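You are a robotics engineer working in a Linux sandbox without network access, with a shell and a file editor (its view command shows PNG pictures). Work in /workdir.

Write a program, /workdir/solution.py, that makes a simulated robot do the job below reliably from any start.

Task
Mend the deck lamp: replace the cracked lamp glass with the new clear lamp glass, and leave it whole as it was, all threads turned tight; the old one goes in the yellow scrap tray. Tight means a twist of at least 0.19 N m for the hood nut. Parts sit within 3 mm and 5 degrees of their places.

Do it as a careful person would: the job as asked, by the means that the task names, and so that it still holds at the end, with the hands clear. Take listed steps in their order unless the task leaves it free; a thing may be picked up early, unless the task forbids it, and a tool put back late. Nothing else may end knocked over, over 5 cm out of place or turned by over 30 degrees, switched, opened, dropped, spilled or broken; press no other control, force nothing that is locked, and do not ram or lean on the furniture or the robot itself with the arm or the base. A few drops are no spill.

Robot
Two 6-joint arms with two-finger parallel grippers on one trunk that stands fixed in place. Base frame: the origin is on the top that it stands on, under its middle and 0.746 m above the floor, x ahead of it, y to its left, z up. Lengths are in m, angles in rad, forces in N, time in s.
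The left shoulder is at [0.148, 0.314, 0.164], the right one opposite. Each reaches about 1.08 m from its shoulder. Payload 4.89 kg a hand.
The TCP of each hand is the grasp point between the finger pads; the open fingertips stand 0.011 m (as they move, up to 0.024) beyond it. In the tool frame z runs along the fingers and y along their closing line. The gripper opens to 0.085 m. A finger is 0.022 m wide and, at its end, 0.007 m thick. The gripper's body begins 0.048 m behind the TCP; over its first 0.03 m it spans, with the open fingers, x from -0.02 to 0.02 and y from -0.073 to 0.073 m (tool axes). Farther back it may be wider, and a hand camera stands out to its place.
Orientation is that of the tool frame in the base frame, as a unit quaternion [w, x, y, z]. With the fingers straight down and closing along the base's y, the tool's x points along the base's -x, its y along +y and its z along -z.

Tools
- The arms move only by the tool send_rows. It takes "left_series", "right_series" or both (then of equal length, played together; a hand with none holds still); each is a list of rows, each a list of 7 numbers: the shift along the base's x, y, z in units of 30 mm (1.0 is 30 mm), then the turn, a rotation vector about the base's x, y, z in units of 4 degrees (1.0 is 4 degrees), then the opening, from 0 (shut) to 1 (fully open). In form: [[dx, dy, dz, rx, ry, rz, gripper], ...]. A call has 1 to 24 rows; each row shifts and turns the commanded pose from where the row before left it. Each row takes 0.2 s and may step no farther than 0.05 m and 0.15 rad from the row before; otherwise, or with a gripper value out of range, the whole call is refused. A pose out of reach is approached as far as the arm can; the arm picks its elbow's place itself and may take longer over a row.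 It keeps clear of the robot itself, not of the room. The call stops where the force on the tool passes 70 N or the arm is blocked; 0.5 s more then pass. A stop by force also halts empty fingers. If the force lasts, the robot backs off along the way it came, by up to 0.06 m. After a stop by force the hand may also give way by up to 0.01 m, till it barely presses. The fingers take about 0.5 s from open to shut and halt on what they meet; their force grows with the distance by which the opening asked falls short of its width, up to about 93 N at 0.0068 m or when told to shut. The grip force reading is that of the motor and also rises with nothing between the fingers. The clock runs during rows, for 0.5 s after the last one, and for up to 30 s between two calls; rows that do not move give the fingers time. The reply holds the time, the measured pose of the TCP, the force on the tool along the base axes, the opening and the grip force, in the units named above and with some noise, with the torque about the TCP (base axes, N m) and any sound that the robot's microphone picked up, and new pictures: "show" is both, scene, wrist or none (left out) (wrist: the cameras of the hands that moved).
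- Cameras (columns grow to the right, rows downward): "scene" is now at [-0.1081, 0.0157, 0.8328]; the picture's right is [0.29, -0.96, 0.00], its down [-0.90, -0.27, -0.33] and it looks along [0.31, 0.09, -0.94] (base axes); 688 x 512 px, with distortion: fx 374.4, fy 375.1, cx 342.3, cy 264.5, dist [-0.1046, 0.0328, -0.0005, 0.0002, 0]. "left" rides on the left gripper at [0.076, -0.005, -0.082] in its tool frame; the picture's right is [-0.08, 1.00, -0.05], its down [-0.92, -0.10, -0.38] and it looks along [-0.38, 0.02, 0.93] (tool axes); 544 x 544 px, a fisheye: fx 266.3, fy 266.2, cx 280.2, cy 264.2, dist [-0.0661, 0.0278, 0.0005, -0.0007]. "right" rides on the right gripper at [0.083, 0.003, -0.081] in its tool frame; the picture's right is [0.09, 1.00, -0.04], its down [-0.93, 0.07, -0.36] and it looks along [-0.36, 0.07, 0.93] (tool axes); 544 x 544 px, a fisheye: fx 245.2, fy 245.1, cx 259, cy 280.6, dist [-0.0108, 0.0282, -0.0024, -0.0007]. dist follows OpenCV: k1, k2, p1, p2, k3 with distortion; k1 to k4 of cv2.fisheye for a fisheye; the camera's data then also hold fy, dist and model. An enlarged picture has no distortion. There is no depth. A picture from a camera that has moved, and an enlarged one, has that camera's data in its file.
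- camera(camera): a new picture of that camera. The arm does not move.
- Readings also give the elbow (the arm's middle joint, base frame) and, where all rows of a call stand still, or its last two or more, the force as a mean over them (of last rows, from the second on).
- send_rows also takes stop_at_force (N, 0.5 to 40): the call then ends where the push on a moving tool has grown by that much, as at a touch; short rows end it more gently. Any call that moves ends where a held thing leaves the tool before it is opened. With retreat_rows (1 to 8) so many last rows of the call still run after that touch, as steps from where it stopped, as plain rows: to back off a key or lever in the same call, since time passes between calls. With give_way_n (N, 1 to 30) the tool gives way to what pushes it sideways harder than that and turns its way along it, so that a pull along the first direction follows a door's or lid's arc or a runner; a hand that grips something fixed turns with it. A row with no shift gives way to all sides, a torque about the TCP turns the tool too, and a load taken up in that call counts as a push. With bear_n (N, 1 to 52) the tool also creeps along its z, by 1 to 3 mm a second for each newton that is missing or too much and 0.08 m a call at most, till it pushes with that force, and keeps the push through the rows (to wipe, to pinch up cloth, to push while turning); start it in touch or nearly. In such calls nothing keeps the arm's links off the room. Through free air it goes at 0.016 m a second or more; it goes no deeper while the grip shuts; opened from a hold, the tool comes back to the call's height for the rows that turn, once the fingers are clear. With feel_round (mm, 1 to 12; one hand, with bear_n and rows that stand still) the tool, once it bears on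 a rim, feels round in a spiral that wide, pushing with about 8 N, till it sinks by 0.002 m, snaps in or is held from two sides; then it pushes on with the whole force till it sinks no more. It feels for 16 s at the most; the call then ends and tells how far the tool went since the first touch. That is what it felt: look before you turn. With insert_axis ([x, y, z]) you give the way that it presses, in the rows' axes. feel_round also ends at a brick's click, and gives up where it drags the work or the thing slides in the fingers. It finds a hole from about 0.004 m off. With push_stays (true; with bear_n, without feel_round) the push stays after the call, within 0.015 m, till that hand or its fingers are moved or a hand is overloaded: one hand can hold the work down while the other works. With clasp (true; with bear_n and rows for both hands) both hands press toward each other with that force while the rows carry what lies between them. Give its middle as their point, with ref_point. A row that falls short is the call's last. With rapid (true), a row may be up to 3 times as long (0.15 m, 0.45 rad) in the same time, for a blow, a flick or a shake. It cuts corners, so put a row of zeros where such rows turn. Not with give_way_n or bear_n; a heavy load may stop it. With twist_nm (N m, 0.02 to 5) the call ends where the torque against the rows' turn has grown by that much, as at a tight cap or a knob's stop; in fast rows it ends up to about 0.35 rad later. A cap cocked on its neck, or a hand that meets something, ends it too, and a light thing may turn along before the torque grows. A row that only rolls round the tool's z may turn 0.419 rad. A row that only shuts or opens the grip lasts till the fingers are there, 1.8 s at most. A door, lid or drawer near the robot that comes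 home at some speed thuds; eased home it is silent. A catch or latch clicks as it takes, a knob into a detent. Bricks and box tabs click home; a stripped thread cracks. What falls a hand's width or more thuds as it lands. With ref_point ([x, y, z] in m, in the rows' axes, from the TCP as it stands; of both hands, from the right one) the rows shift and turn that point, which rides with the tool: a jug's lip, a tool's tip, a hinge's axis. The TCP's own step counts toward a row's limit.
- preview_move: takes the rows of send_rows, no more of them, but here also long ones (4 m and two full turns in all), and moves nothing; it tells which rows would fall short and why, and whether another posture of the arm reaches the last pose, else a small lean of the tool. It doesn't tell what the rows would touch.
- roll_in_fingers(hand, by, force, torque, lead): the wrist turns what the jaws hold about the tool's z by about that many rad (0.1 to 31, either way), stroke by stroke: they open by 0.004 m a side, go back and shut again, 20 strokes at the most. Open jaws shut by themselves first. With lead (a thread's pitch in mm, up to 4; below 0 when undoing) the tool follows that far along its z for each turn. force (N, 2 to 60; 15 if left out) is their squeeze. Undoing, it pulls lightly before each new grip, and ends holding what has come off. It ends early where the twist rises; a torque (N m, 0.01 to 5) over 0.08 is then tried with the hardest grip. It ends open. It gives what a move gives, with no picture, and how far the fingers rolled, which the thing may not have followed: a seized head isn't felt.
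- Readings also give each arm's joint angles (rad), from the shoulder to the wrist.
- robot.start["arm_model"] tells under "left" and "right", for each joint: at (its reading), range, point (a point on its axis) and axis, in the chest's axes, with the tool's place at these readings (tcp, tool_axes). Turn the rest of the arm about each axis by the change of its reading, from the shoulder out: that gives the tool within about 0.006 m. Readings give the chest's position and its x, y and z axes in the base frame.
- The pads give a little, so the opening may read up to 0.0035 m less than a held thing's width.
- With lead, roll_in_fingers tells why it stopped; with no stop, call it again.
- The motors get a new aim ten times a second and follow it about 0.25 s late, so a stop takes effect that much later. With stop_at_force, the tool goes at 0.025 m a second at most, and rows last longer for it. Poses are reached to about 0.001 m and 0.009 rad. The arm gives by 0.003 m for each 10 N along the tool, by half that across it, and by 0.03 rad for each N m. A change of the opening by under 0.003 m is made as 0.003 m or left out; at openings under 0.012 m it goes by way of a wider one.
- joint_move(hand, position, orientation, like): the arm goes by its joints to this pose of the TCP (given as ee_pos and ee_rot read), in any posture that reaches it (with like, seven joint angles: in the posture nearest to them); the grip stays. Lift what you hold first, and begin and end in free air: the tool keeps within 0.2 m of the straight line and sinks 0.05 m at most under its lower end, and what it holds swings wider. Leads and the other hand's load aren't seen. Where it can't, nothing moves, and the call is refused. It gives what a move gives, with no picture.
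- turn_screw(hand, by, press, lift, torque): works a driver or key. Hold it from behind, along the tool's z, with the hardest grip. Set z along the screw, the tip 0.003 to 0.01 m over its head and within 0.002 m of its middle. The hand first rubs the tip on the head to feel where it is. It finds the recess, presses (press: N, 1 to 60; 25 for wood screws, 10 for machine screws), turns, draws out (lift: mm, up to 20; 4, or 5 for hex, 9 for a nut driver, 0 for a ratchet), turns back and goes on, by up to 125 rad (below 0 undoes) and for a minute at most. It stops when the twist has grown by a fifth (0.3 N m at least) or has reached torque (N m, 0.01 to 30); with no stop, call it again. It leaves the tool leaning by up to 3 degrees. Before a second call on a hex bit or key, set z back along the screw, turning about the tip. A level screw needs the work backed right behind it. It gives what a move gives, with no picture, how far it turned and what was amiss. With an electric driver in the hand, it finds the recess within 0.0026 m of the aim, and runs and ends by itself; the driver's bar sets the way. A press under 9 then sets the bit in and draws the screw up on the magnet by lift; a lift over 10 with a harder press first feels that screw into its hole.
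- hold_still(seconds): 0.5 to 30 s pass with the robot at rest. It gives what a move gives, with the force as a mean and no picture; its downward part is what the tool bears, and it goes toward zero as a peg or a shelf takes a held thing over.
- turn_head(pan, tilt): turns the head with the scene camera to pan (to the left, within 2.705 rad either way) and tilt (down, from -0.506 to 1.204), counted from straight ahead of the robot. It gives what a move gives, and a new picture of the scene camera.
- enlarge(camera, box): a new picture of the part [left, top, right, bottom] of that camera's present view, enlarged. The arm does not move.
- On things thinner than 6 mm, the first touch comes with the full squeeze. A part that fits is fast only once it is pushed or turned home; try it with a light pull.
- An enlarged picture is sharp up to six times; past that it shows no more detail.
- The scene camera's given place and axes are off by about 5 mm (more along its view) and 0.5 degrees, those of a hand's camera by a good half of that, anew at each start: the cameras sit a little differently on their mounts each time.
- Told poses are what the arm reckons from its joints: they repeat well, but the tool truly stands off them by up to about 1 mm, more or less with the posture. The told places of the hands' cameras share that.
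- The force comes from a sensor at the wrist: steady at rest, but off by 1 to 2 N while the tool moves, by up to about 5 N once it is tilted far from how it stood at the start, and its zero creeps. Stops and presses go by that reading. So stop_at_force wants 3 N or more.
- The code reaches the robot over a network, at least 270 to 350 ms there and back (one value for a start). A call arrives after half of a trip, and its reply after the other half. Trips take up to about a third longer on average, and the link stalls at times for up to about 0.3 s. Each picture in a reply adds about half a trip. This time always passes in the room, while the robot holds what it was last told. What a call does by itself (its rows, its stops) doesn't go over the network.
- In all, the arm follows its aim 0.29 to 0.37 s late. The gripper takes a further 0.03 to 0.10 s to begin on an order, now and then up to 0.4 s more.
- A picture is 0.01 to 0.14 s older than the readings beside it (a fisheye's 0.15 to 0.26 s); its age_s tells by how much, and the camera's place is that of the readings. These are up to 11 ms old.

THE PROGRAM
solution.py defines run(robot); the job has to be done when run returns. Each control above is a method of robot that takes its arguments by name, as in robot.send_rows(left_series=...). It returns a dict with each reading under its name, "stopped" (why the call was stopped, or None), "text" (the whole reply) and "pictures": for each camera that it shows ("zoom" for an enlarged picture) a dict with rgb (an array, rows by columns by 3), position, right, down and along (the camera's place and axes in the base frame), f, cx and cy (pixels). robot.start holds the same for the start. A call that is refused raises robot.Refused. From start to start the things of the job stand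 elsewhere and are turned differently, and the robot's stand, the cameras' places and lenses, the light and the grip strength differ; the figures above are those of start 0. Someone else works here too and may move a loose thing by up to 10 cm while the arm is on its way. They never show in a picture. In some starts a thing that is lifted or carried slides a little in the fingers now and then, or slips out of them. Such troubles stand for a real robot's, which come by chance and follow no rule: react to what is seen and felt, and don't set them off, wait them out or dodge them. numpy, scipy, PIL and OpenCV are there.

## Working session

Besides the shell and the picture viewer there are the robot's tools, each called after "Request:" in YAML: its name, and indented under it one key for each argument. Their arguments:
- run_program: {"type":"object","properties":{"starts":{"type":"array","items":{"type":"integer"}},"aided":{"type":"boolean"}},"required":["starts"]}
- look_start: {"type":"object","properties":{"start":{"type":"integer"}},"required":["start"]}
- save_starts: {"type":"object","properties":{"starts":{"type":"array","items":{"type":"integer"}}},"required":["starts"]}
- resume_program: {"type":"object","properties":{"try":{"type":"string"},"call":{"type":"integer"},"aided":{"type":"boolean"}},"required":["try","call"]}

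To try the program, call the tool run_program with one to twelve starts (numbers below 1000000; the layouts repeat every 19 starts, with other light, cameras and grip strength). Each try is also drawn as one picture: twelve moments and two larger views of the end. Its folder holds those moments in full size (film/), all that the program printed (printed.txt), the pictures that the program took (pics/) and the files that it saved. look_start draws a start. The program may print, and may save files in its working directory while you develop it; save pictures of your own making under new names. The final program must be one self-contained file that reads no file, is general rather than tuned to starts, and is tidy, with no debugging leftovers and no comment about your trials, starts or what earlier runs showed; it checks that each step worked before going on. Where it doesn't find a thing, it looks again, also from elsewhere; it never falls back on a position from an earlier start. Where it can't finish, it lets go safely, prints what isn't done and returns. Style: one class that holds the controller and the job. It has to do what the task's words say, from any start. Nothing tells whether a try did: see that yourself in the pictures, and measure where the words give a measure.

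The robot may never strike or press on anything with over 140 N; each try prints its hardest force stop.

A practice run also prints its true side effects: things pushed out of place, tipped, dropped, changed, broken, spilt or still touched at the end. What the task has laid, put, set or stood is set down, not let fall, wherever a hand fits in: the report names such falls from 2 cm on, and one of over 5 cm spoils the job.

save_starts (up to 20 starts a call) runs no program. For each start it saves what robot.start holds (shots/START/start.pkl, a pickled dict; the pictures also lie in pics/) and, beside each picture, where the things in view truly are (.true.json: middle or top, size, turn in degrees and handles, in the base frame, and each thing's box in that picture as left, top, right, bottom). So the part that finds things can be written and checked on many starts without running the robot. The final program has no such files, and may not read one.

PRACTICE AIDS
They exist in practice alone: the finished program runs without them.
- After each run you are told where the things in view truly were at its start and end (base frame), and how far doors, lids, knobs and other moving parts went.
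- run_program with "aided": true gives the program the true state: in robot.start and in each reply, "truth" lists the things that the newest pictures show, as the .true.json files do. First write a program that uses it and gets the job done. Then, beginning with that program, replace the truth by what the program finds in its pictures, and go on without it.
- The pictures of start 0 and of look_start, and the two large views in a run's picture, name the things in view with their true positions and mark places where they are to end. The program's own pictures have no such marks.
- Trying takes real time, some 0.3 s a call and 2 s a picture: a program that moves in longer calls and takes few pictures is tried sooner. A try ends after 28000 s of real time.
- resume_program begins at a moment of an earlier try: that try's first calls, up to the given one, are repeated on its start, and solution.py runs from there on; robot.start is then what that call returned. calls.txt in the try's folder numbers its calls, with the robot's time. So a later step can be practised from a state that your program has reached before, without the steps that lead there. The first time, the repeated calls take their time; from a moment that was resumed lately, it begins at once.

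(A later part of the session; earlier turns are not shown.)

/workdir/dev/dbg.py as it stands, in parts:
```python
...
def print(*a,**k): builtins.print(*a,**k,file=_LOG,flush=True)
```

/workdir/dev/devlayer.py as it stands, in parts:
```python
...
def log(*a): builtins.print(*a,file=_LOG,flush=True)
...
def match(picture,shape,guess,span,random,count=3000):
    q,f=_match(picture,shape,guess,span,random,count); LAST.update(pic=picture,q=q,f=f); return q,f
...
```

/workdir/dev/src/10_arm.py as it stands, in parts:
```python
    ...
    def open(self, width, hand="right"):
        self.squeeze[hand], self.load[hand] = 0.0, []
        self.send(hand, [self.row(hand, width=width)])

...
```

Request:
run_program:
  starts: [94,79,101,102,103,105,106,107,108,109,111,115]
  aided: true

```text
start 94: the program ran to its end; ended at 1444 s after 756 calls; force stops 0; side effects: dl hood was dropped, not set down; dl nut1 was dropped, not set down; dl nut0 was dropped, not set down; picture: runs/054_start94/film.png
truly, at the start (base frame, m): clear lamp glass middle [0.196, 0.318, 0.038], turned -94.0 degrees; lamp hood middle [0.142, 0.121, 0.156], turned -94.0 degrees; hood nut middle [0.147, 0.183, 0.145], turned -94.0 degrees; hood nut middle [0.138, 0.059, 0.145], turned -94.0 degrees; cracked lamp glass middle [0.142, 0.121, 0.088], turned -94.0 degrees; yellow scrap tray top [0.121, -0.168, 0.0], turned -94.0 degrees; leaflet middle [0.44, 0.1, 0.122], turned -94.0 degrees; deck lamp middle [0.142, 0.121, 0.073], turned -94.0 degrees
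truly, at the end (base frame, m): clear lamp glass middle [0.155, 0.118, 0.088], turned -92.0 degrees; lamp hood middle [0.154, 0.119, 0.156], turned -85.0 degrees; hood nut middle [0.149, 0.18, 0.151], turned 13.0 degrees; hood nut middle [0.158, 0.056, 0.151], turned -71.0 degrees; cracked lamp glass middle [0.124, -0.168, 0.042], turned 89.0 degrees; yellow scrap tray top [0.121, -0.169, 0.0], turned -94.0 degrees; deck lamp middle [0.154, 0.118, 0.073], turned -86.0 degrees; leaflet middle [0.444, 0.1, 0.122], turned -93.0 degrees; scrap tray middle [0.121, -0.169, 0.011], turned -94.0 degrees
Not done: the right nut and the left nut did not feel tight.

start 79: the program ran to its end; ended at 856 s after 480 calls; force stops 0; side effects: none; picture: runs/054_start79/film.png
truly, at the start (base frame, m): clear lamp glass middle [0.142, 0.208, 0.04], turned -124.0 degrees; lamp hood middle [0.137, 0.054, 0.154], turned -91.0 degrees; hood nut middle [0.138, 0.115, 0.143], turned -91.0 degrees; hood nut middle [0.137, -0.006, 0.143], turned -91.0 degrees; cracked lamp glass middle [0.137, 0.054, 0.088], turned -91.0 degrees; yellow scrap tray top [0.095, -0.238, 0.003], turned -105.0 degrees; leaflet middle [0.476, 0.133, 0.123], turned -91.0 degrees
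truly, at the end (base frame, m): clear lamp glass middle [0.142, 0.208, 0.04], turned -124.0 degrees; lamp hood middle [0.138, 0.054, 0.154], turned -91.0 degrees; hood nut middle [0.2, -0.081, 0.006], turned -15.0 degrees; hood nut middle [0.136, -0.007, 0.149], turned -18.0 degrees; cracked lamp glass middle [0.137, 0.054, 0.088], turned -91.0 degrees; yellow scrap tray top [0.095, -0.238, 0.003], turned -105.0 degrees
FAILED right nut the right nut could not be moved 230
FAILED hood the fingers do not get around the hood 424
Not done: the right nut and the left nut did not feel tight.

start 101: the program ran to its end; ended at 1632 s after 878 calls; force stops 0; side effects: dl tank is still touched; dl hood was dropped, not set down; dl nut0 was dropped, not set down; dl nut1 was dropped, not set down; picture: runs/054_start101/film.png
truly, at the start (base frame, m): clear lamp glass middle [0.172, 0.339, 0.04], turned -89.0 degrees; lamp hood middle [0.134, 0.138, 0.158], turned -89.0 degrees; hood nut middle [0.133, 0.201, 0.147], turned -89.0 degrees; hood nut middle [0.135, 0.076, 0.147], turned -89.0 degrees; cracked lamp glass middle [0.134, 0.138, 0.089], turned -89.0 degrees; yellow scrap tray top [0.138, -0.152, 0.0], turned -89.0 degrees; leaflet middle [0.433, 0.142, 0.13], turned -89.0 degrees; deck lamp middle [0.134, 0.138, 0.075], turned -89.0 degrees
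truly, at the end (base frame, m): clear lamp glass middle [0.169, 0.345, 0.026], turned -47.0 degrees; lamp hood middle [0.29, 0.091, 0.025], turned -43.0 degrees; hood nut middle [0.135, 0.2, 0.155], turned -138.0 degrees; hood nut middle [0.135, 0.075, 0.155], turned -68.0 degrees; cracked lamp glass middle [0.14, -0.152, 0.044], turned 61.0 degrees; yellow scrap tray top [0.138, -0.152, 0.0], turned -89.0 degrees; deck lamp middle [0.135, 0.137, 0.075], turned -90.0 degrees; scrap tray middle [0.138, -0.152, 0.012], turned -89.0 degrees; leaflet middle [0.434, 0.142, 0.13], turned -89.0 degrees
FAILED clear glass the hand has no room at the clear glass 675
FAILED hood the hood is not to be seen 748
Not done: the right nut and the left nut did not feel tight.

start 102: the program ran to its end; ended at 1070 s after 574 calls; force stops 0; side effects: dl tank is still touched; picture: runs/054_start102/film.png
truly, at the start (base frame, m): clear lamp glass middle [0.075, 0.229, 0.033], turned -85.0 degrees; lamp hood middle [0.138, 0.04, 0.135], turned -94.0 degrees; hood nut middle [0.142, 0.094, 0.125], turned -94.0 degrees; hood nut middle [0.134, -0.014, 0.125], turned -94.0 degrees; cracked lamp glass middle [0.138, 0.04, 0.076], turned -94.0 degrees; yellow scrap tray top [0.057, -0.234, -0.001], turned -96.0 degrees; leaflet middle [0.345, 0.145, 0.124], turned -91.0 degrees
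truly, at the end (base frame, m): clear lamp glass middle [0.14, 0.039, 0.076], turned -91.0 degrees; lamp hood middle [0.291, -0.081, 0.02], turned -47.0 degrees; hood nut middle [0.135, -0.015, 0.131], turned -69.0 degrees; hood nut middle [0.327, -0.121, 0.007], turned 67.0 degrees; cracked lamp glass middle [0.024, -0.209, 0.036], turned 98.0 degrees; yellow scrap tray top [0.054, -0.237, -0.001], turned -95.0 degrees; deck lamp middle [0.14, 0.038, 0.063], turned -95.0 degrees; leaflet middle [0.345, 0.147, 0.124], turned -91.0 degrees; scrap tray middle [0.054, -0.237, 0.009], turned -95.0 degrees
FAILED left nut the hand has no room at the left nut 325
FAILED hood the hood is not to be seen 351
Not done: the right nut and the left nut did not feel tight.

start 103: the program ran to its end; ended at 1669 s after 900 calls; force stops 0; side effects: dl hood was dropped, not set down; dl nut0 was dropped, not set down; dl nut1 was dropped, not set down; picture: runs/054_start103/film.png
truly, at the start (base frame, m): clear lamp glass middle [0.116, 0.224, 0.038], turned -111.0 degrees; lamp hood middle [0.139, 0.039, 0.15], turned -95.0 degrees; hood nut middle [0.144, 0.099, 0.14], turned -95.0 degrees; hood nut middle [0.134, -0.02, 0.14], turned -95.0 degrees; cracked lamp glass middle [0.139, 0.039, 0.085], turned -95.0 degrees; yellow scrap tray top [0.08, -0.248, 0.001], turned -65.0 degrees; leaflet middle [0.468, 0.081, 0.12], turned -86.0 degrees
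truly, at the end (base frame, m): clear lamp glass middle [0.14, 0.04, 0.085], turned -118.0 degrees; lamp hood middle [0.282, 0.022, 0.024], turned -109.0 degrees; hood nut middle [0.142, 0.099, 0.147], turned -59.0 degrees; hood nut middle [0.137, -0.02, 0.147], turned -160.0 degrees; cracked lamp glass middle [0.109, -0.213, 0.042], turned -91.0 degrees; yellow scrap tray top [0.08, -0.248, 0.001], turned -65.0 degrees; deck lamp middle [0.139, 0.04, 0.071], turned -92.0 degrees; leaflet middle [0.468, 0.081, 0.12], turned -86.0 degrees; scrap tray middle [0.08, -0.248, 0.012], turned -65.0 degrees
FAILED hood the hood is not to be seen 607
Not done: the right nut and the left nut did not feel tight.

start 105: the program ran to its end; ended at 1459 s after 786 calls; force stops 0; side effects: dl tank is still touched; dl cracked was dropped, not set down; picture: runs/054_start105/film.png
truly, at the start (base frame, m): clear lamp glass middle [0.237, 0.158, 0.037], turned -116.0 degrees; lamp hood middle [0.151, 0.033, 0.14], turned -96.0 degrees; hood nut middle [0.156, 0.087, 0.13], turned -96.0 degrees; hood nut middle [0.145, -0.022, 0.13], turned -96.0 degrees; cracked lamp glass middle [0.151, 0.033, 0.08], turned -96.0 degrees; yellow scrap tray top [0.109, -0.202, 0.003], turned -128.0 degrees; leaflet middle [0.437, 0.025, 0.129], turned -107.0 degrees
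truly, at the end (base frame, m): clear lamp glass middle [0.15, 0.032, 0.08], turned -46.0 degrees; lamp hood middle [0.281, -0.011, 0.024], turned -142.0 degrees; hood nut middle [0.157, 0.086, 0.136], turned 162.0 degrees; hood nut middle [0.278, -0.21, 0.01], turned 0.0 degrees; cracked lamp glass middle [0.312, 0.067, 0.025], turned -53.0 degrees; yellow scrap tray top [0.108, -0.203, 0.003], turned -129.0 degrees; deck lamp middle [0.15, 0.032, 0.067], turned -97.0 degrees; scrap tray middle [0.108, -0.203, 0.014], turned -129.0 degrees; leaflet middle [0.443, 0.024, 0.129], turned -107.0 degrees
FAILED cracked glass the hand has no room at the cracked glass 384
FAILED hood the hood is not to be seen 540
FAILED right nut the hand has no room at the right nut 593
Not done: the right nut and the left nut did not feel tight.

start 106: the program ran to its end; ended at 1563 s after 843 calls; force stops 0; side effects: dl tank is still touched; picture: runs/054_start106/film.png
truly, at the start (base frame, m): clear lamp glass middle [0.199, 0.217, 0.032], turned -83.0 degrees; lamp hood middle [0.15, 0.027, 0.144], turned -93.0 degrees; hood nut middle [0.153, 0.087, 0.134], turned -93.0 degrees; hood nut middle [0.147, -0.033, 0.134], turned -93.0 degrees; cracked lamp glass middle [0.15, 0.027, 0.079], turned -93.0 degrees; yellow scrap tray top [0.115, -0.228, -0.006], turned -118.0 degrees; leaflet middle [0.386, 0.059, 0.125], turned -87.0 degrees
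truly, at the end (base frame, m): clear lamp glass middle [0.151, 0.024, 0.079], turned 130.0 degrees; lamp hood middle [0.264, -0.116, 0.021], turned -91.0 degrees; hood nut middle [0.153, 0.083, 0.141], turned -55.0 degrees; hood nut middle [0.239, -0.058, -0.002], turned 163.0 degrees; cracked lamp glass middle [0.1, -0.209, 0.035], turned -7.0 degrees; yellow scrap tray top [0.113, -0.237, -0.006], turned -119.0 degrees; deck lamp middle [0.151, 0.023, 0.065], turned -92.0 degrees; leaflet middle [0.394, 0.06, 0.125], turned -87.0 degrees; scrap tray middle [0.113, -0.237, 0.004], turned -119.0 degrees
FAILED hood the fingers do not get around the hood 478
FAILED right nut the fingers do not get around the right nut 729
Not done: the right nut and the left nut did not feel tight.

start 107: the program ran to its end; ended at 1320 s after 744 calls; force stops 0; side effects: dl tank is still touched; dl cracked was dropped, not set down; picture: runs/054_start107/film.png
truly, at the start (base frame, m): clear lamp glass middle [0.107, 0.297, 0.033], turned -59.0 degrees; lamp hood middle [0.136, 0.151, 0.136], turned -89.0 degrees; hood nut middle [0.135, 0.205, 0.127], turned -89.0 degrees; hood nut middle [0.138, 0.096, 0.127], turned -89.0 degrees; cracked lamp glass middle [0.136, 0.151, 0.076], turned -89.0 degrees; yellow scrap tray top [0.089, -0.147, -0.001], turned -83.0 degrees; leaflet middle [0.47, 0.209, 0.118], turned -107.0 degrees
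truly, at the end (base frame, m): clear lamp glass middle [-0.015, 0.087, 0.022], turned -66.0 degrees; lamp hood middle [0.235, 0.157, 0.02], turned 142.0 degrees; hood nut middle [0.13, 0.207, 0.132], turned 23.0 degrees; hood nut middle [0.146, 0.099, 0.132], turned -41.0 degrees; cracked lamp glass middle [0.149, 0.091, 0.071], turned -65.0 degrees; yellow scrap tray top [0.089, -0.147, -0.001], turned -83.0 degrees; deck lamp middle [0.138, 0.153, 0.064], turned -82.0 degrees; scrap tray middle [0.089, -0.147, 0.009], turned -83.0 degrees; leaflet middle [0.47, 0.209, 0.118], turned -107.0 degrees
FAILED hood the hood is not to be seen 414
FAILED cracked glass the cracked glass is not to be seen 466
FAILED clear glass the fingers do not get around the clear glass 538
Not done: the right nut and the left nut did not feel tight.

start 108: the program ran to its end; ended at 1238 s after 651 calls; force stops 0; side effects: dl tank is still touched; dl nut1 was dropped, not set down; dl hood was dropped, not set down; dl nut0 was dropped, not set down; picture: runs/054_start108/film.png
truly, at the start (base frame, m): clear lamp glass middle [0.186, 0.341, 0.036], turned -92.0 degrees; lamp hood middle [0.14, 0.142, 0.152], turned -92.0 degrees; hood nut middle [0.142, 0.204, 0.141], turned -92.0 degrees; hood nut middle [0.138, 0.081, 0.141], turned -92.0 degrees; cracked lamp glass middle [0.14, 0.142, 0.085], turned -92.0 degrees; yellow scrap tray top [0.131, -0.147, -0.003], turned -92.0 degrees; leaflet middle [0.438, 0.133, 0.13], turned -92.0 degrees; deck lamp middle [0.14, 0.142, 0.07], turned -92.0 degrees
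truly, at the end (base frame, m): clear lamp glass middle [0.142, 0.141, 0.085], turned -146.0 degrees; lamp hood middle [0.313, 0.09, 0.025], turned -61.0 degrees; hood nut middle [0.145, 0.202, 0.147], turned -161.0 degrees; hood nut middle [0.14, 0.079, 0.147], turned -102.0 degrees; cracked lamp glass middle [0.132, -0.149, 0.039], turned -89.0 degrees; yellow scrap tray top [0.13, -0.147, -0.003], turned -92.0 degrees; deck lamp middle [0.142, 0.141, 0.07], turned -92.0 degrees; scrap tray middle [0.13, -0.147, 0.007], turned -92.0 degrees; leaflet middle [0.44, 0.133, 0.13], turned -92.0 degrees
FAILED hood the hood is not to be seen 526
Not done: the right nut and the left nut did not feel tight.

start 109: the program ran to its end; ended at 1015 s after 537 calls; force stops 0; side effects: none; picture: runs/054_start109/film.png
truly, at the start (base frame, m): clear lamp glass middle [0.082, 0.29, 0.029], turned -122.0 degrees; lamp hood middle [0.14, 0.143, 0.133], turned -90.0 degrees; hood nut middle [0.141, 0.198, 0.123], turned -90.0 degrees; hood nut middle [0.14, 0.087, 0.123], turned -90.0 degrees; cracked lamp glass middle [0.14, 0.143, 0.073], turned -90.0 degrees; yellow scrap tray top [0.166, -0.035, -0.005], turned -93.0 degrees; leaflet middle [0.425, 0.096, 0.114], turned -72.0 degrees
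truly, at the end (base frame, m): clear lamp glass middle [0.082, 0.29, 0.029], turned -122.0 degrees; lamp hood middle [0.141, 0.142, 0.133], turned -91.0 degrees; hood nut middle [0.142, 0.197, 0.13], turned 176.0 degrees; hood nut middle [0.14, 0.086, 0.13], turned -56.0 degrees; cracked lamp glass middle [0.141, 0.141, 0.073], turned -91.0 degrees; yellow scrap tray top [0.166, -0.035, -0.005], turned -93.0 degrees
FAILED right nut the right nut could not be moved 268
FAILED left nut the left nut could not be moved 396
FAILED hood the fingers do not get around the hood 483
Not done: the right nut and the left nut did not feel tight.

start 111: the program ran to its end; ended at 1982 s after 1099 calls; force stops 0; side effects: dl tank is still touched; dl nut1 was dropped, not set down; dl hood was dropped, not set down; picture: runs/054_start111/film.png
truly, at the start (base frame, m): clear lamp glass middle [0.213, 0.354, 0.032], turned -76.0 degrees; lamp hood middle [0.092, 0.137, 0.141], turned -91.0 degrees; hood nut middle [0.093, 0.195, 0.131], turned -91.0 degrees; hood nut middle [0.092, 0.08, 0.131], turned -91.0 degrees; cracked lamp glass middle [0.092, 0.136, 0.078], turned -91.0 degrees; yellow scrap tray top [0.184, -0.104, -0.003], turned -82.0 degrees; leaflet middle [0.39, 0.279, 0.119], turned -99.0 degrees
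truly, at the end (base frame, m): clear lamp glass middle [0.105, 0.124, 0.078], turned -73.0 degrees; lamp hood middle [0.21, 0.058, 0.028], turned -132.0 degrees; hood nut middle [0.103, 0.181, 0.137], turned 32.0 degrees; hood nut middle [0.216, 0.037, -0.001], turned 37.0 degrees; cracked lamp glass middle [0.185, -0.105, 0.037], turned 35.0 degrees; yellow scrap tray top [0.184, -0.106, -0.003], turned -82.0 degrees; deck lamp middle [0.105, 0.123, 0.065], turned -89.0 degrees; scrap tray middle [0.184, -0.106, 0.009], turned -82.0 degrees; leaflet middle [0.391, 0.28, 0.119], turned -99.0 degrees
FAILED hood the hood is not to be seen 762
FAILED right nut the right nut is not to be seen 850
Not done: the right nut and the left nut did not feel tight.

start 115: the program ran to its end; ended at 1345 s after 713 calls; force stops 0; side effects: dl nut1 was dropped, not set down; dl hood was dropped, not set down; dl nut0 was dropped, not set down; picture: runs/054_start115/film.png
truly, at the start (base frame, m): clear lamp glass middle [0.157, 0.331, 0.039], turned -136.0 degrees; lamp hood middle [0.164, 0.126, 0.151], turned -96.0 degrees; hood nut middle [0.171, 0.185, 0.14], turned -96.0 degrees; hood nut middle [0.157, 0.067, 0.14], turned -96.0 degrees; cracked lamp glass middle [0.164, 0.126, 0.086], turned -96.0 degrees; yellow scrap tray top [0.168, -0.135, 0.002], turned -78.0 degrees; deck lamp middle [0.164, 0.126, 0.072], turned -96.0 degrees; leaflet middle [0.491, 0.193, 0.133], turned -100.0 degrees
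truly, at the end (base frame, m): 
FAILED hood the hood is not to be seen 382
FAILED left nut the hand has no room at the left nut 645
Not done: the right nut and the left nut did not feel tight.
```

```bash
cd /workdir/dev; cat > oc.py <<'EOF'
import sys,glob,re
for d in sorted(glob.glob(f'/workdir/runs/{sys.argv[1]}_start*'),key=lambda d:int(d.split('start')[-1])):
    print('##',d.split('/')[-1]); o=''; ex=set()
    for l in open(d+'/log.txt'):
        l=l.strip()
        if l.startswith('INJECT'): m=re.match(r'INJECT (.*) (\d+) (\d+) \[(.*)\]',l); o=f"{m[1]:13s} {m[2]}/{m[3]} @{[round(float(v)) for v in m[4].split()]}"; ex=set()
        if l.startswith('OUTCOME'):
            m=re.match(r'OUTCOME (\d+) [a-z ]*?(SEAT|None|\[.*?\]).*?(\{.*\}|set\(\))',l); T=eval(m[3]); f=m[2]
            if f[0]=='[': f=str([round(float(v)) for v in f[1:-1].split()])
            o+=f" -> {m[1]} {f}"+''.join(f" T{[round(v*1000) for v in c]}t{t}" for c,t in T if t>2 or m[2]=='None')
        for k in ('drag_clear','stand_up'):
            if k in l: ex.add(k)
        if l.startswith('TRIAL'):
            if 'FAILED' in l or ex or 'T[' in o or len(sys.argv)>2: print('  ',o.replace(', ',','),*ex,'FAILED' if 'FAILED' in l else 'ok '+l.split()[-1])
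            o=''
EOF
python3 oc.py 054; grep -h TRIAL ../runs/054*/log.txt | awk '{print $2,$3,($3=="hood"?"":$4)}' | sort | uniq -c
```

```text
## 054_start79
    FAILED
    FAILED
## 054_start94
   right nut     6/13 @[216,-15,160] -> 292 [210,-42,9] T[217,-41,8]t90 -> 311 [416,-336,10] stand_up ok 92
   left nut      3/20 @[279,31,128] -> 349 [280,31,10] T[216,-16,3]t180 ok 40
   left nut      15/25 @[322,-19,117] -> 393 [327,28,10] T[216,-16,3]t180 ok 42
   cracked glass 10/22 @[202,-19,278] -> 468 [100,-54,26] -> 492 [302,-296,81] stand_up drag_clear ok 71
   right nut     6/13 @[211,-7,158] -> 673 [223,-22,10] T[223,-20,3]t180 ok 40
   left nut      11/23 @[294,60,191] -> 718 [318,17,9] T[325,16,8]t90 T[158,57,151]t180 -> 737 [429,-475,10] T[158,57,151]t180 T[429,-472,3]t180 stand_up ok 65
## 054_start101
   left nut      14/17 @[134,199,220] -> 456 [213,202,12] T[213,202,4]t180 ok 88
   left nut      9/19 @[243,108,173] -> 544 [234,138,12] T[234,139,4]t180 ok 71
   cracked glass 6/19 @[206,90,233] -> 637 [237,24,27] -> 655 [390,-258,83] stand_up ok 82
   clear glass   12/18 @[190,159,217] -> 702 [137,316,27] drag_clear FAILED
   hood          6/30 @[256,50,198] -> 794 None FAILED
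   left nut      3/15 @[248,34,89] -> 860 [259,-3,12] T[260,-3,4]t180 ok 40
## 054_start102
   right nut     9/13 @[147,-30,182] -> 217 [176,-62,9] -> 265 [219,-212,9] T[299,-114,7]t90 ok 84
   right nut     13/13 @[167,-113,47] -> 309 [166,-112,9] T[299,-114,7]t90 ok 42
    drag_clear FAILED
   hood          10/19 @[187,-127,123] -> 398 None T[291,-81,20]t118 FAILED
   cracked glass 17/19 @[25,-206,126] -> 461 [27,-286,22] T[19,-248,25]t90 -> 481 [226,-133,70] stand_up drag_clear ok 99
## 054_start103
   right nut     6/14 @[200,-96,144] -> 346 [220,-107,12] T[221,-105,4]t180 ok 34
   right nut     8/14 @[200,-96,120] -> 421 [252,-98,10] T[261,-97,9]t90 -> 438 [261,-200,12] T[262,-198,4]t180 stand_up ok 90
   left nut      14/17 @[143,101,213] -> 529 [183,120,12] T[201,-96,4]t180 ok 111
   left nut      13/17 @[264,-31,64] -> 591 [263,11,12] T[201,-96,4]t180 ok 42
   hood          6/19 @[210,-30,188] -> 654 None T[274,-9,24]t118 FAILED
   right nut     5/14 @[200,-97,144] -> 763 [202,-100,12] T[203,-98,4]t180 ok 50
   left nut      6/15 @[234,3,127] -> 863 [232,-41,10] T[137,-20,147]t180 T[235,-33,9]t90 -> 882 [231,-172,12] T[137,-20,147]t180 T[232,-169,4]t180 stand_up ok 109
## 054_start105
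   cracked glass 8/22 @[155,-10,238] -> 448 [306,12,26] T[318,47,26]t90 drag_clear FAILED
   clear glass   13/17 @[152,33,195] -> 503 [116,239,26] T[142,265,26]t90 -> 521 [299,-328,74] stand_up ok 83
   hood          39/41 @[151,32,228] -> 589 None T[281,-11,24]t118 FAILED
   right nut     9/12 @[145,-21,203] -> 673 [207,76,12] T[278,-210,10]t90 drag_clear FAILED
   left nut      5/27 @[265,-249,108] -> 768 [279,-249,13] T[278,-210,10]t90 ok 41
## 054_start106
   right nut     11/14 @[145,-34,207] -> 248 [214,-184,4] T[212,-189,3]t90 -> 271 [371,-260,5] T[373,-258,-2]t180 stand_up drag_clear ok 90
   right nut     3/13 @[211,-44,189] -> 345 [330,-266,4] T[339,-261,3]t90 -> 363 [393,-589,5] -> 378 [393,-589,5] T[396,-586,-2]t180 stand_up ok 106
   hood          13/33 @[269,-194,172] -> 526 [248,-146,4] T[248,-144,24]t5 FAILED
   cracked glass 10/19 @[98,-84,201] -> 603 [-15,-180,20] T[-41,-211,19]t91 -> 623 [357,-246,73] stand_up ok 65
   clear glass   14/16 @[152,24,175] -> 690 [207,279,20] T[242,260,19]t90 -> 710 [372,-484,73] T[374,-481,32]t180 stand_up ok 85
    stand_up drag_clear FAILED
   left nut      7/23 @[279,-163,98] -> 825 [291,-209,5] T[239,-58,-2]t180 ok 40
## 054_start107
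   right nut     10/12 @[142,99,200] -> 261 [162,48,9] T[163,47,2]t180 ok 53
   hood          8/18 @[217,74,170] -> 463 None FAILED
   cracked glass 9/21 @[134,62,225] -> 535 None FAILED
   clear glass   16/22 @[117,145,183] -> 605 [19,102,22] drag_clear FAILED
## 054_start108
   right nut     4/13 @[192,38,138] -> 209 [230,53,8] T[232,54,0]t180 ok 36
   clear glass   10/16 @[203,157,230] -> 489 [264,162,23] -> 507 [420,-259,78] stand_up ok 64
   hood          18/23 @[180,98,225] -> 574 None FAILED
   left nut      8/22 @[270,-28,117] -> 633 [274,-67,8] T[278,-66,0]t180 T[140,79,147]t180 ok 34
## 054_start109
    FAILED
    FAILED
    FAILED
## 054_start111
   right nut     7/13 @[140,34,165] -> 264 [128,21,6] T[135,20,4]t90 -> 297 [378,-152,7] stand_up drag_clear ok 80
   cracked glass 16/19 @[183,-102,128] -> 598 [135,-82,21] T[136,-120,25]t90 -> 622 [252,-240,72] T[251,-237,32]t180 stand_up drag_clear ok 113
   hood          20/25 @[150,92,215] -> 810 [242,33,6] T[242,34,28]t10 FAILED
    drag_clear FAILED
## 054_start115
   right nut     12/13 @[158,66,213] -> 223 [301,97,11] T[305,103,10]t90 -> 240 [433,-175,12] stand_up ok 64
   hood          11/22 @[349,-80,169] -> 430 [341,-41,11] T[340,-38,35]t13 FAILED
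   clear glass   14/19 @[122,132,181] -> 562 [95,153,26] T[55,165,26]t90 -> 581 [313,-267,79] stand_up ok 93
   right nut     5/13 @[242,16,145] -> 627 [289,27,12] T[288,26,5]t180 ok 46
    drag_clear FAILED
      2 FAILED clear glass
      2 FAILED cracked glass
     11 FAILED hood 
      3 FAILED left nut
      5 FAILED right nut
     23 f(); log(' TRIAL
      8 ok clear glass
      8 ok cracked glass
     11 ok hood 
     29 ok left nut
     29 ok right nut
```

```bash
cd /workdir/dev; cat > rm.py <<'EOF'
import sys,cv2,numpy as np
b=sys.argv[1]; ims=[]
for a in sys.argv[2:]:
    s,n=a.split(':'); im=cv2.imread(f'/workdir/runs/{b}_start{s}/r{int(n):04d}.jpg')[130:490,140:560].copy(); cv2.putText(im,a,(5,20),0,.7,(255,0,255),2); ims.append(im)
while len(ims)%3: ims.append(ims[0]*0)
cv2.imwrite('/tmp/a.png',np.vstack([np.hstack(ims[i:i+3]) for i in range(0,len(ims),3)]))
EOF
python3 rm.py 054 101:794 102:398 103:654 105:589 106:526 107:535 108:574 111:810 115:430
```

```text
(no output)
```

View /tmp/a.png

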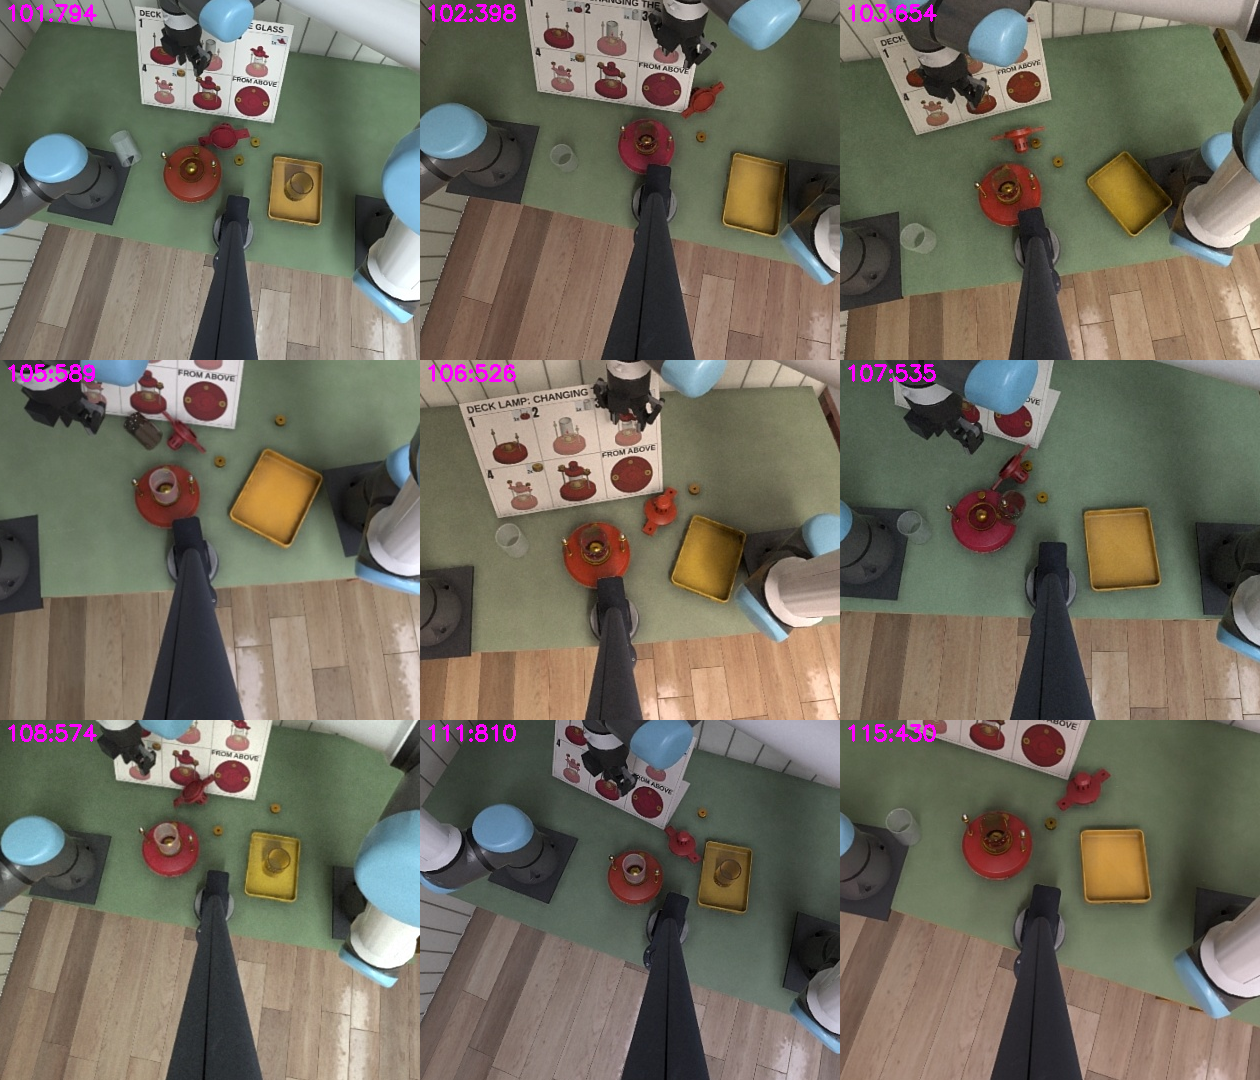

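```bash
cd /workdir/dev && wc -l src/*.py && cat src/00_head.py src/01_shapes.py src/02_parts.py src/05_init.py
```

```text
   56 src/00_head.py
  136 src/01_shapes.py
   35 src/02_parts.py
   78 src/05_init.py
  235 src/10_arm.py
  213 src/20_eye.py
  497 src/30_hand.py
  222 src/40_job.py
 1472 total
"""Mends the deck lamp: nuts and hood off, cracked glass to the tray, clear glass in, hood and nuts on."""
from contextlib import suppress
from functools import partial

import cv2
import numpy as np
from scipy import ndimage
from scipy.optimize import least_squares
from scipy.sparse.csgraph import dijkstra
from scipy.spatial.distance import cdist
from scipy.spatial.transform import Rotation

TWIST, TIGHT = .4, .25     # N m on a nut: what is aimed at, and the least that counts (0.19 is asked for)
HOLD_FORCE = 28.0          # N with which the left hand presses the lamp on the table
LEANS = {"cracked glass": [.26], "clear glass": [0, -.13]}    # rad: they keep the wrist off the nearer shoulder
UP = np.array([0.0, 0.0, 1.0])
DEG = np.pi / 180
SIDE = {"left": -1.0, "right": 1.0}
SHOULDER = {hand: np.array([.06, -.42 * side, .164]) for hand, side in SIDE.items()}
AXES = ("right", "down", "along")
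REST = {"left": np.array([-2.3, .12, .77, 0, np.pi / 2, 0]), "right": np.array([0, .2, .62, 0, np.pi / 2, 0])}
KNUCKLES, GUARD = slice(45, 47), .011    # the robot keeps the left arm this much farther from these balls of the right hand
CELL = .004
GRID = np.stack(np.meshgrid(np.arange(-.2, .8, CELL), np.arange(-.8, .8, CELL), 0, indexing="ij"), -1)[:, :, 0]
MAST = np.vstack([np.c_[np.linspace([-.015, 0, .1], [-.155, 0, .8], 28), np.full(28, .027)],
                  np.c_[np.linspace([-.12, 0, .085], [.04, 0, .085], 6), np.full(6, .038)],
                  [[-.13, 0, .87, .09]]])


def unit(v):
    return v / np.linalg.norm(v, axis=-1, keepdims=True)


def dot(a, b):
    return (a * b).sum(-1)


def level(angle):
    """The level unit vector at this angle from the base's x."""
    return np.stack([np.cos(angle), np.sin(angle), np.zeros_like(angle)], -1)


def spin(vector):
    return Rotation.from_rotvec(vector).as_matrix()


def down(yaw, lean=0.0):
    """Tool axes with the fingers down, turned by yaw and leaning about the closing line."""
    return spin(yaw * UP) @ np.diag([-1.0, 1.0, -1.0]) @ spin([0, lean, 0])


def tips(width):
    """How far the fingertips stand beyond the TCP at this opening."""
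    return np.sqrt(.0575 ** 2 - (width / 2 - .0055) ** 2) - .033


def circle(r, z, count=40):
    """Outline points of a level circle, in mm: x, y, z, radius, angle, share of the near side, slope, facing."""
    return [(0, 0, z, r, a, 0, 0, 1) for a in np.linspace(0, 2 * np.pi, count, endpoint=False)]


def front(r, z, count=16, far=0):
    """The half of a level circle that is turned to the camera, or away from it."""
    return [(0, 0, z, r, np.pi * far, share, 0, 1) for share in np.linspace(-.9, .9, count)]


def flanks(r, low, high, count=6):
    """The two sides of an upright cylinder, as the camera sees them."""
    return [(0, 0, z, r, 0, side, np.pi / 2, 1) for z in np.linspace(low, high, count) for side in (-1, 1)]


def edge(a, b, count=8):
    dx, dy, dz = np.subtract(b, a)
    direction = (np.arctan2(dy, dx) - np.pi / 2, 0, np.arctan2(dz, np.hypot(dx, dy)))
    return [(*point, 0, *direction, 0) for point in np.linspace(a, b, count)]


def moved(shape, x=0.0, y=0.0, z=0.0):
    return [(q[0] + x, q[1] + y, q[2] + z, *q[3:]) for q in shape]


def project(picture, points):
    c = (points - picture["position"]) @ np.array([picture["right"], picture["down"], picture["along"]]).T
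    off = np.hypot(c[..., 0], c[..., 1]) + 1e-9
    k = picture.get("dist", np.zeros(5))
    if picture.get("model") == "fisheye":
        t = np.arctan2(off, c[..., 2])
    else:
        t, k = np.minimum(off / np.maximum(c[..., 2], 1e-3), 20), [k[0], k[1], k[4], 0]
    gain = t * np.polyval([*k[::-1], 1], t * t) / off
    return np.stack([picture["f"] * c[..., 0] * gain + picture["cx"],
                     picture.get("fy", picture["f"]) * c[..., 1] * gain + picture["cy"]], -1)


def sample(image, pixels):
    return cv2.remap(image, pixels.astype(np.float32), None, cv2.INTER_LINEAR)


def edges(picture):
    """Thin edges, each as the cosine and sine of twice its direction."""
    if "edges" not in picture:
        smooth = cv2.GaussianBlur(picture["rgb"].astype(np.float32), (0, 0), .7 if "model" in picture else 1.4)
        dx, dy = cv2.Scharr(smooth, -1, 1, 0), cv2.Scharr(smooth, -1, 0, 1)
        tensor = ((dx + 1j * dy) ** 2).sum(-1)
        slope = np.sqrt(tensor)
        noise = max(np.median(np.abs(slope)), 12.0)
        thin = cv2.Canny(slope.real.astype(np.int16), slope.imag.astype(np.int16), 2 * noise, 3.5 * noise, L2gradient=True)
        field = (thin > 0) * tensor / (np.abs(tensor) + (3 * noise) ** 2)
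        picture["edges"] = np.dstack([field.real, field.imag]).astype(np.float32)
    return picture["edges"]


def frame(pose):
    """The axes of a pose (x, y, z, yaw, tilt about x, tilt about y, size)."""
    return Rotation.from_euler("ZXY", pose[..., 3:6]).as_matrix()


def lies(pose):
    """Whether a pose is that of a part on its side."""
    return pose[5] > 1


def outline(shape, poses, eye):
    """Points and tangents of a shape at these poses, seen from an eye."""
    x, y, z, r, angle, share, slope, facing = np.array(shape).T
    axes = frame(poses)
    size = poses[:, 6:] / 1000
    seen = np.einsum("ni,nij->nj", eye - poses[:, :3], axes) / size
    dx, dy = seen[:, :1] - x, seen[:, 1:2] - y
    angle = angle + facing * np.arctan2(dy, dx) + share * np.arccos(np.minimum(r / np.hypot(dx, dy), .7))
    cos, sin = np.cos(angle), np.sin(angle)
    points = np.stack([x + r * cos, y + r * sin, z + 0 * cos], -1) * size[..., None]
    tangents = np.stack([-sin * np.cos(slope), cos * np.cos(slope), np.sin(slope) + 0 * cos], -1)
    return poses[:, None, :3] + points @ axes.transpose(0, 2, 1), tangents @ axes.transpose(0, 2, 1)


def support(picture, shape, poses, blur):
    """For each pose, the share of the shape's outline that lies on edges of the picture."""
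    field, shares = cv2.GaussianBlur(edges(picture), (0, 0), blur) * (2.4 * blur), []
    for some in np.array_split(poses, len(poses) // 500 + 1):
        points, tangents = outline(shape, some, picture["position"])
        pixels = project(picture, points)
        u, v = np.moveaxis(unit(project(picture, points + 2e-4 * tangents) - pixels + 1e-9), -1, 0)
        cos, sin = np.moveaxis(sample(field, pixels), -1, 0)
        shares.append(np.clip(cos * (v * v - u * u) - 2 * sin * u * v, -.3, 1.1).mean(1))
    return np.concatenate(shares)


def match(picture, shape, guess, span, random, count=3000):
    """The pose within a span of the guess at which the shape fits the picture best, and how well it fits."""
    guess, span = np.asarray(guess, float), np.asarray(span, float)
    pixels = project(picture, outline(shape, guess + np.eye(8, 7, -1) * 1e-3, picture["position"])[0])
    per_pixel = 1e-3 / (np.linalg.norm(pixels[1:] - pixels[0], axis=-1).mean(1) + 1e-6)
    blur = 1.5
    while np.prod(np.maximum(span / per_pixel / blur, 1)) > count:
        blur *= 1.1
    poses = np.vstack([guess, guess + random.uniform(-1, 1, (count, 7)) * span])
    while True:
        score = support(picture, shape, poses, max(blur, 1.3))
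        poses = poses[np.argsort(-score)]
        if blur < .3:
            return poses[:5].mean(0), score.max()
        if blur > 1.3:
            cells = np.floor(poses[:, :4] / per_pixel[:4] / blur / 2)
            poses = poses[np.sort(np.unique(cells, axis=0, return_index=True)[1])[:50]]
        else:
            poses = poses[:16]
        steps = random.normal(size=(12 * len(poses), 7)) * np.minimum(.8 * blur * per_pixel, span / 2)
        poses = np.clip(np.vstack([poses, np.repeat(poses, 12, 0) + steps]), guess - span, guess + span)
        blur *= .78


def coloured(picture, z, hue, spread, saturation):
    """The cells of GRID, at a height, that show a colour once the picture is balanced on the green top."""
    points = GRID + z * UP
    pixels = project(picture, points)
    pixels[unit(points - picture["position"]) @ picture["along"] < .55] = -9
    rgb = sample(cv2.GaussianBlur(picture["rgb"].astype(np.float32), (0, 0), .8), pixels)
    lit = rgb[(rgb.min(-1) > 35) & (np.linalg.norm(GRID - [.25, 0, 0], axis=-1) < .45)]
    greenness = lit[:, 1] / lit[:, [0, 2]].max(1)
    top = np.median(lit[greenness >= np.percentile(greenness, 70)], axis=0)
    h, s, v = np.moveaxis(cv2.cvtColor(rgb / top * np.float32([.4, .49, .38]), cv2.COLOR_RGB2HSV), -1, 0)
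    return (np.abs((h - hue + 180) % 360 - 180) < spread) & (s > saturation) & (v > .1)


def blobs(mask):
    """The connected patches of a mask as points of GRID, the largest first."""
    labels = ndimage.label(mask)[0]
    sizes = np.bincount(labels.ravel())[1:]
    return [GRID[labels == i + 1] for i in np.argsort(-sizes)[:12]]


# Outlines and measures of the things in mm, at size 1. Nuts, posts and glasses count from their top,
# the hood from the top of its arms, the lamp and the leaflet from the table.
POST_Y, POST_Z, PITCH = 62.5, 157.0, .001
NUT = circle(13.2, 0) + front(14, -.85, 20) + front(14, -14.5) + circle(4.15, 0, 16) + front(3.63, -.52, 8, far=1)
LYING_NUT = circle(13.4, 0, 24) + circle(4.15, 0, 8) + front(14, -14.5, 20) + flanks(14, -13, -2, 10)
POST = circle(2.16, 0, 20) + front(3.25, -1.8, 8, far=1) + flanks(3.25, -12, -3)
COLLAR = circle(8, -21.2, 24) + front(8, -27, 8)
GLASS = circle(30.2, 0) + circle(26.9, 0) + flanks(30.2, -80, -10, 8) + front(30.2, -86)
LYING_GLASS = circle(30.2, 0, 24) + flanks(30.2, -82, -4, 20) + front(30.2, -86)
HOOD = circle(42, 0, 36) + circle(11.8, 50.6, 20) + front(19.4, 43.3, 10)
NUTTED_HOOD = HOOD + moved(circle(13.6, 15, 24), y=POST_Y) + moved(circle(13.6, 15, 24), y=-POST_Y)
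TANK = front(81, 5) + circle(81, 32) + moved(circle(9.45, 54.6, 16), x=57.5)
OPEN_LAMP = TANK + circle(35.5, 59.5) + circle(32.4, 59.5, 20)
LEAFLET = edge((-92, -200, 0), (-92, 200, 0), 30) + edge((48, -200, 253), (48, 200, 253), 20)
for end in (-1, 1):
    HOOD += moved(circle(4.35, 0, 10), y=POST_Y * end) + edge((-12, 75.4 * end, 0), (12, 75.4 * end, 0))
    HOOD += edge((13.8, 45 * end, 0), (13.8, 74 * end, 0)) + edge((-13.8, 45 * end, 0), (-13.8, 74 * end, 0))
    LEAFLET += edge((-92, 200 * end, 0), (48, 200 * end, 253), 25)
    OPEN_LAMP += moved((POST + COLLAR)[::2], y=POST_Y * end, z=POST_Z)
HOODED_LAMP = TANK + moved(HOOD, z=143)
WHOLE_LAMP = TANK + moved(NUTTED_HOOD, z=143)

# seat: height on the lamp; foot: height on the table; width and depth: where the fingertips take it;
# free: the lift that frees it from the lamp; pillars (y, radius, top) and balls (y, z, radius): its bulk.
KINDS = {
    "nut": dict(shape=NUT, seat=158, foot=15, top=0, width=28, depth=-11.5, free=16,
                pillars=[(0, 15, 0)], balls=[(0, -7, 15)]),
    "hood": dict(shape=HOOD, seat=143, foot=14, top=51, width=39, depth=24, free=23,
                 pillars=[(0, 42, 11), (0, 20, 51), (-60, 20, 0), (60, 20, 0)],
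                 balls=[(0, 22, 42), (-60, 6, 20), (60, 6, 20)]),
    "glass": dict(shape=GLASS, seat=136, foot=86, top=0, width=60.4, depth=-28, free=14,
                  pillars=[(0, 31, 0)], balls=[(0, -22, 34), (0, -43, 34), (0, -62, 34)])}
NUTS = ("right nut", "left nut")


class LampJob:
    def __init__(self, robot):
        self.robot, self.now = robot, robot.start
        self.random = np.random.default_rng(0)
        self.width = {hand: self.now[hand + "_gripper_width"] for hand in SIDE}
        self.squeeze = {hand: 0.0 for hand in SIDE}
        self.load = {hand: [] for hand in SIDE}
        self.aim = {hand: self.pose(hand) for hand in SIDE}
        self.first_pose = self.pose()
        self.lenses = dict(robot.start["pictures"])
        self.mount = {"scene": np.zeros(6), "right": np.zeros(6)}
        self.table, self.size = 0.0, 1.0
        self.leaflet = np.array([[-1, 0, 0, -2.0]])
        self.walls = np.array([[-1, 0, 0, -2.0], [0, -1, 0, -.72], [0, 1, 0, -.72]])
        self.posts = None           # the tips of the lamp's right and left post
        self.tray = None            # the tray's outline
        self.bare = None            # the cells of GRID that show the table
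        self.fitted = {*NUTS, "hood", "cracked glass"}
        self.tight = set()          # the nuts that were felt to be tight
        self.loose = {}             # poses of the parts that are not on the lamp
        self.held = None            # the part in the right hand: name, place and axes in the tool frame
        self.unloaded = None        # the left hand's force reading from before it pressed on the lamp

    # ---------------------------------------------------------------- what is where

    def measure(self, name, key):
        return np.array(KINDS[name.split()[-1]][key]) * self.size / 1000

    def shape(self, name, lying=False):
        if lying:
            return LYING_NUT if name in NUTS else LYING_GLASS
        return NUTTED_HOOD if name == "hood" and self.fitted >= set(NUTS) else KINDS[name.split()[-1]]["shape"]

    def lamp(self):
        dx, dy, _ = self.posts[1] - self.posts[0]
        return np.array([*self.posts.mean(0)[:2], self.table, np.arctan2(-dx, dy), 0, 0, self.size])

    def set_lamp(self, pose):
        self.size = pose[6]
        self.posts = pose[:3] + np.array([(0, -POST_Y, POST_Z), (0, POST_Y, POST_Z)]) @ frame(pose).T * self.size / 1000

    def seat(self, name):
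        """The pose of a part when it is home on the lamp."""
        pose = self.lamp()
        pose[2] += self.measure(name, "seat")
        if name in NUTS:
            pose[:2] = self.posts[NUTS.index(name), :2]
        return pose

    def place(self, name):
        return self.seat(name) if name in self.fitted else self.loose[name]

    def middle(self, name, pose):
        return pose[:3] - frame(pose)[:, 2] * self.measure(name, "foot") / 2

    def pillars(self, name, pose):
        if lies(pose):
            width, length = self.measure(name, "width"), self.measure(name, "foot")
            return [(*self.middle(name, pose)[:2], np.hypot(width, length) / 2, self.table + width)]
        return [(*(pose[:3] + y * level(pose[3] + np.pi / 2))[:2], r, pose[2] + top)
                for y, r, top in self.measure(name, "pillars")]

    def things(self):
        """What stands on the table, as upright pillars (x, y, radius, top)."""
        things, s = {"mast": [(0, 0, .055, .03)]}, self.size
        if self.posts is not None:
            lamp = self.lamp()
            things["tank"] = [(*lamp[:2], .081 * s, self.table + .047 * s)]
            things["fittings"] = [(*(lamp[:3] + .0575 * s * level(lamp[3]))[:2], .01, self.table + .055 * s),
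                                  (*lamp[:2], .018, self.table + .09 * s)]
            things["posts"] = [(x, y, .008, z) for x, y, z in self.posts]
            things.update({name: self.pillars(name, self.place(name)) for name in (*sorted(self.fitted), *self.loose)})
        if self.tray is not None:
            corners = cv2.boxPoints(cv2.minAreaRect(self.tray * 1000)) / 1000
            rim = np.linspace(corners, np.roll(corners, 1, 0), 6, endpoint=False).reshape(-1, 2)
            things["tray"] = [(x, y, .004, self.table + .033) for x, y in rim]
        return things
```

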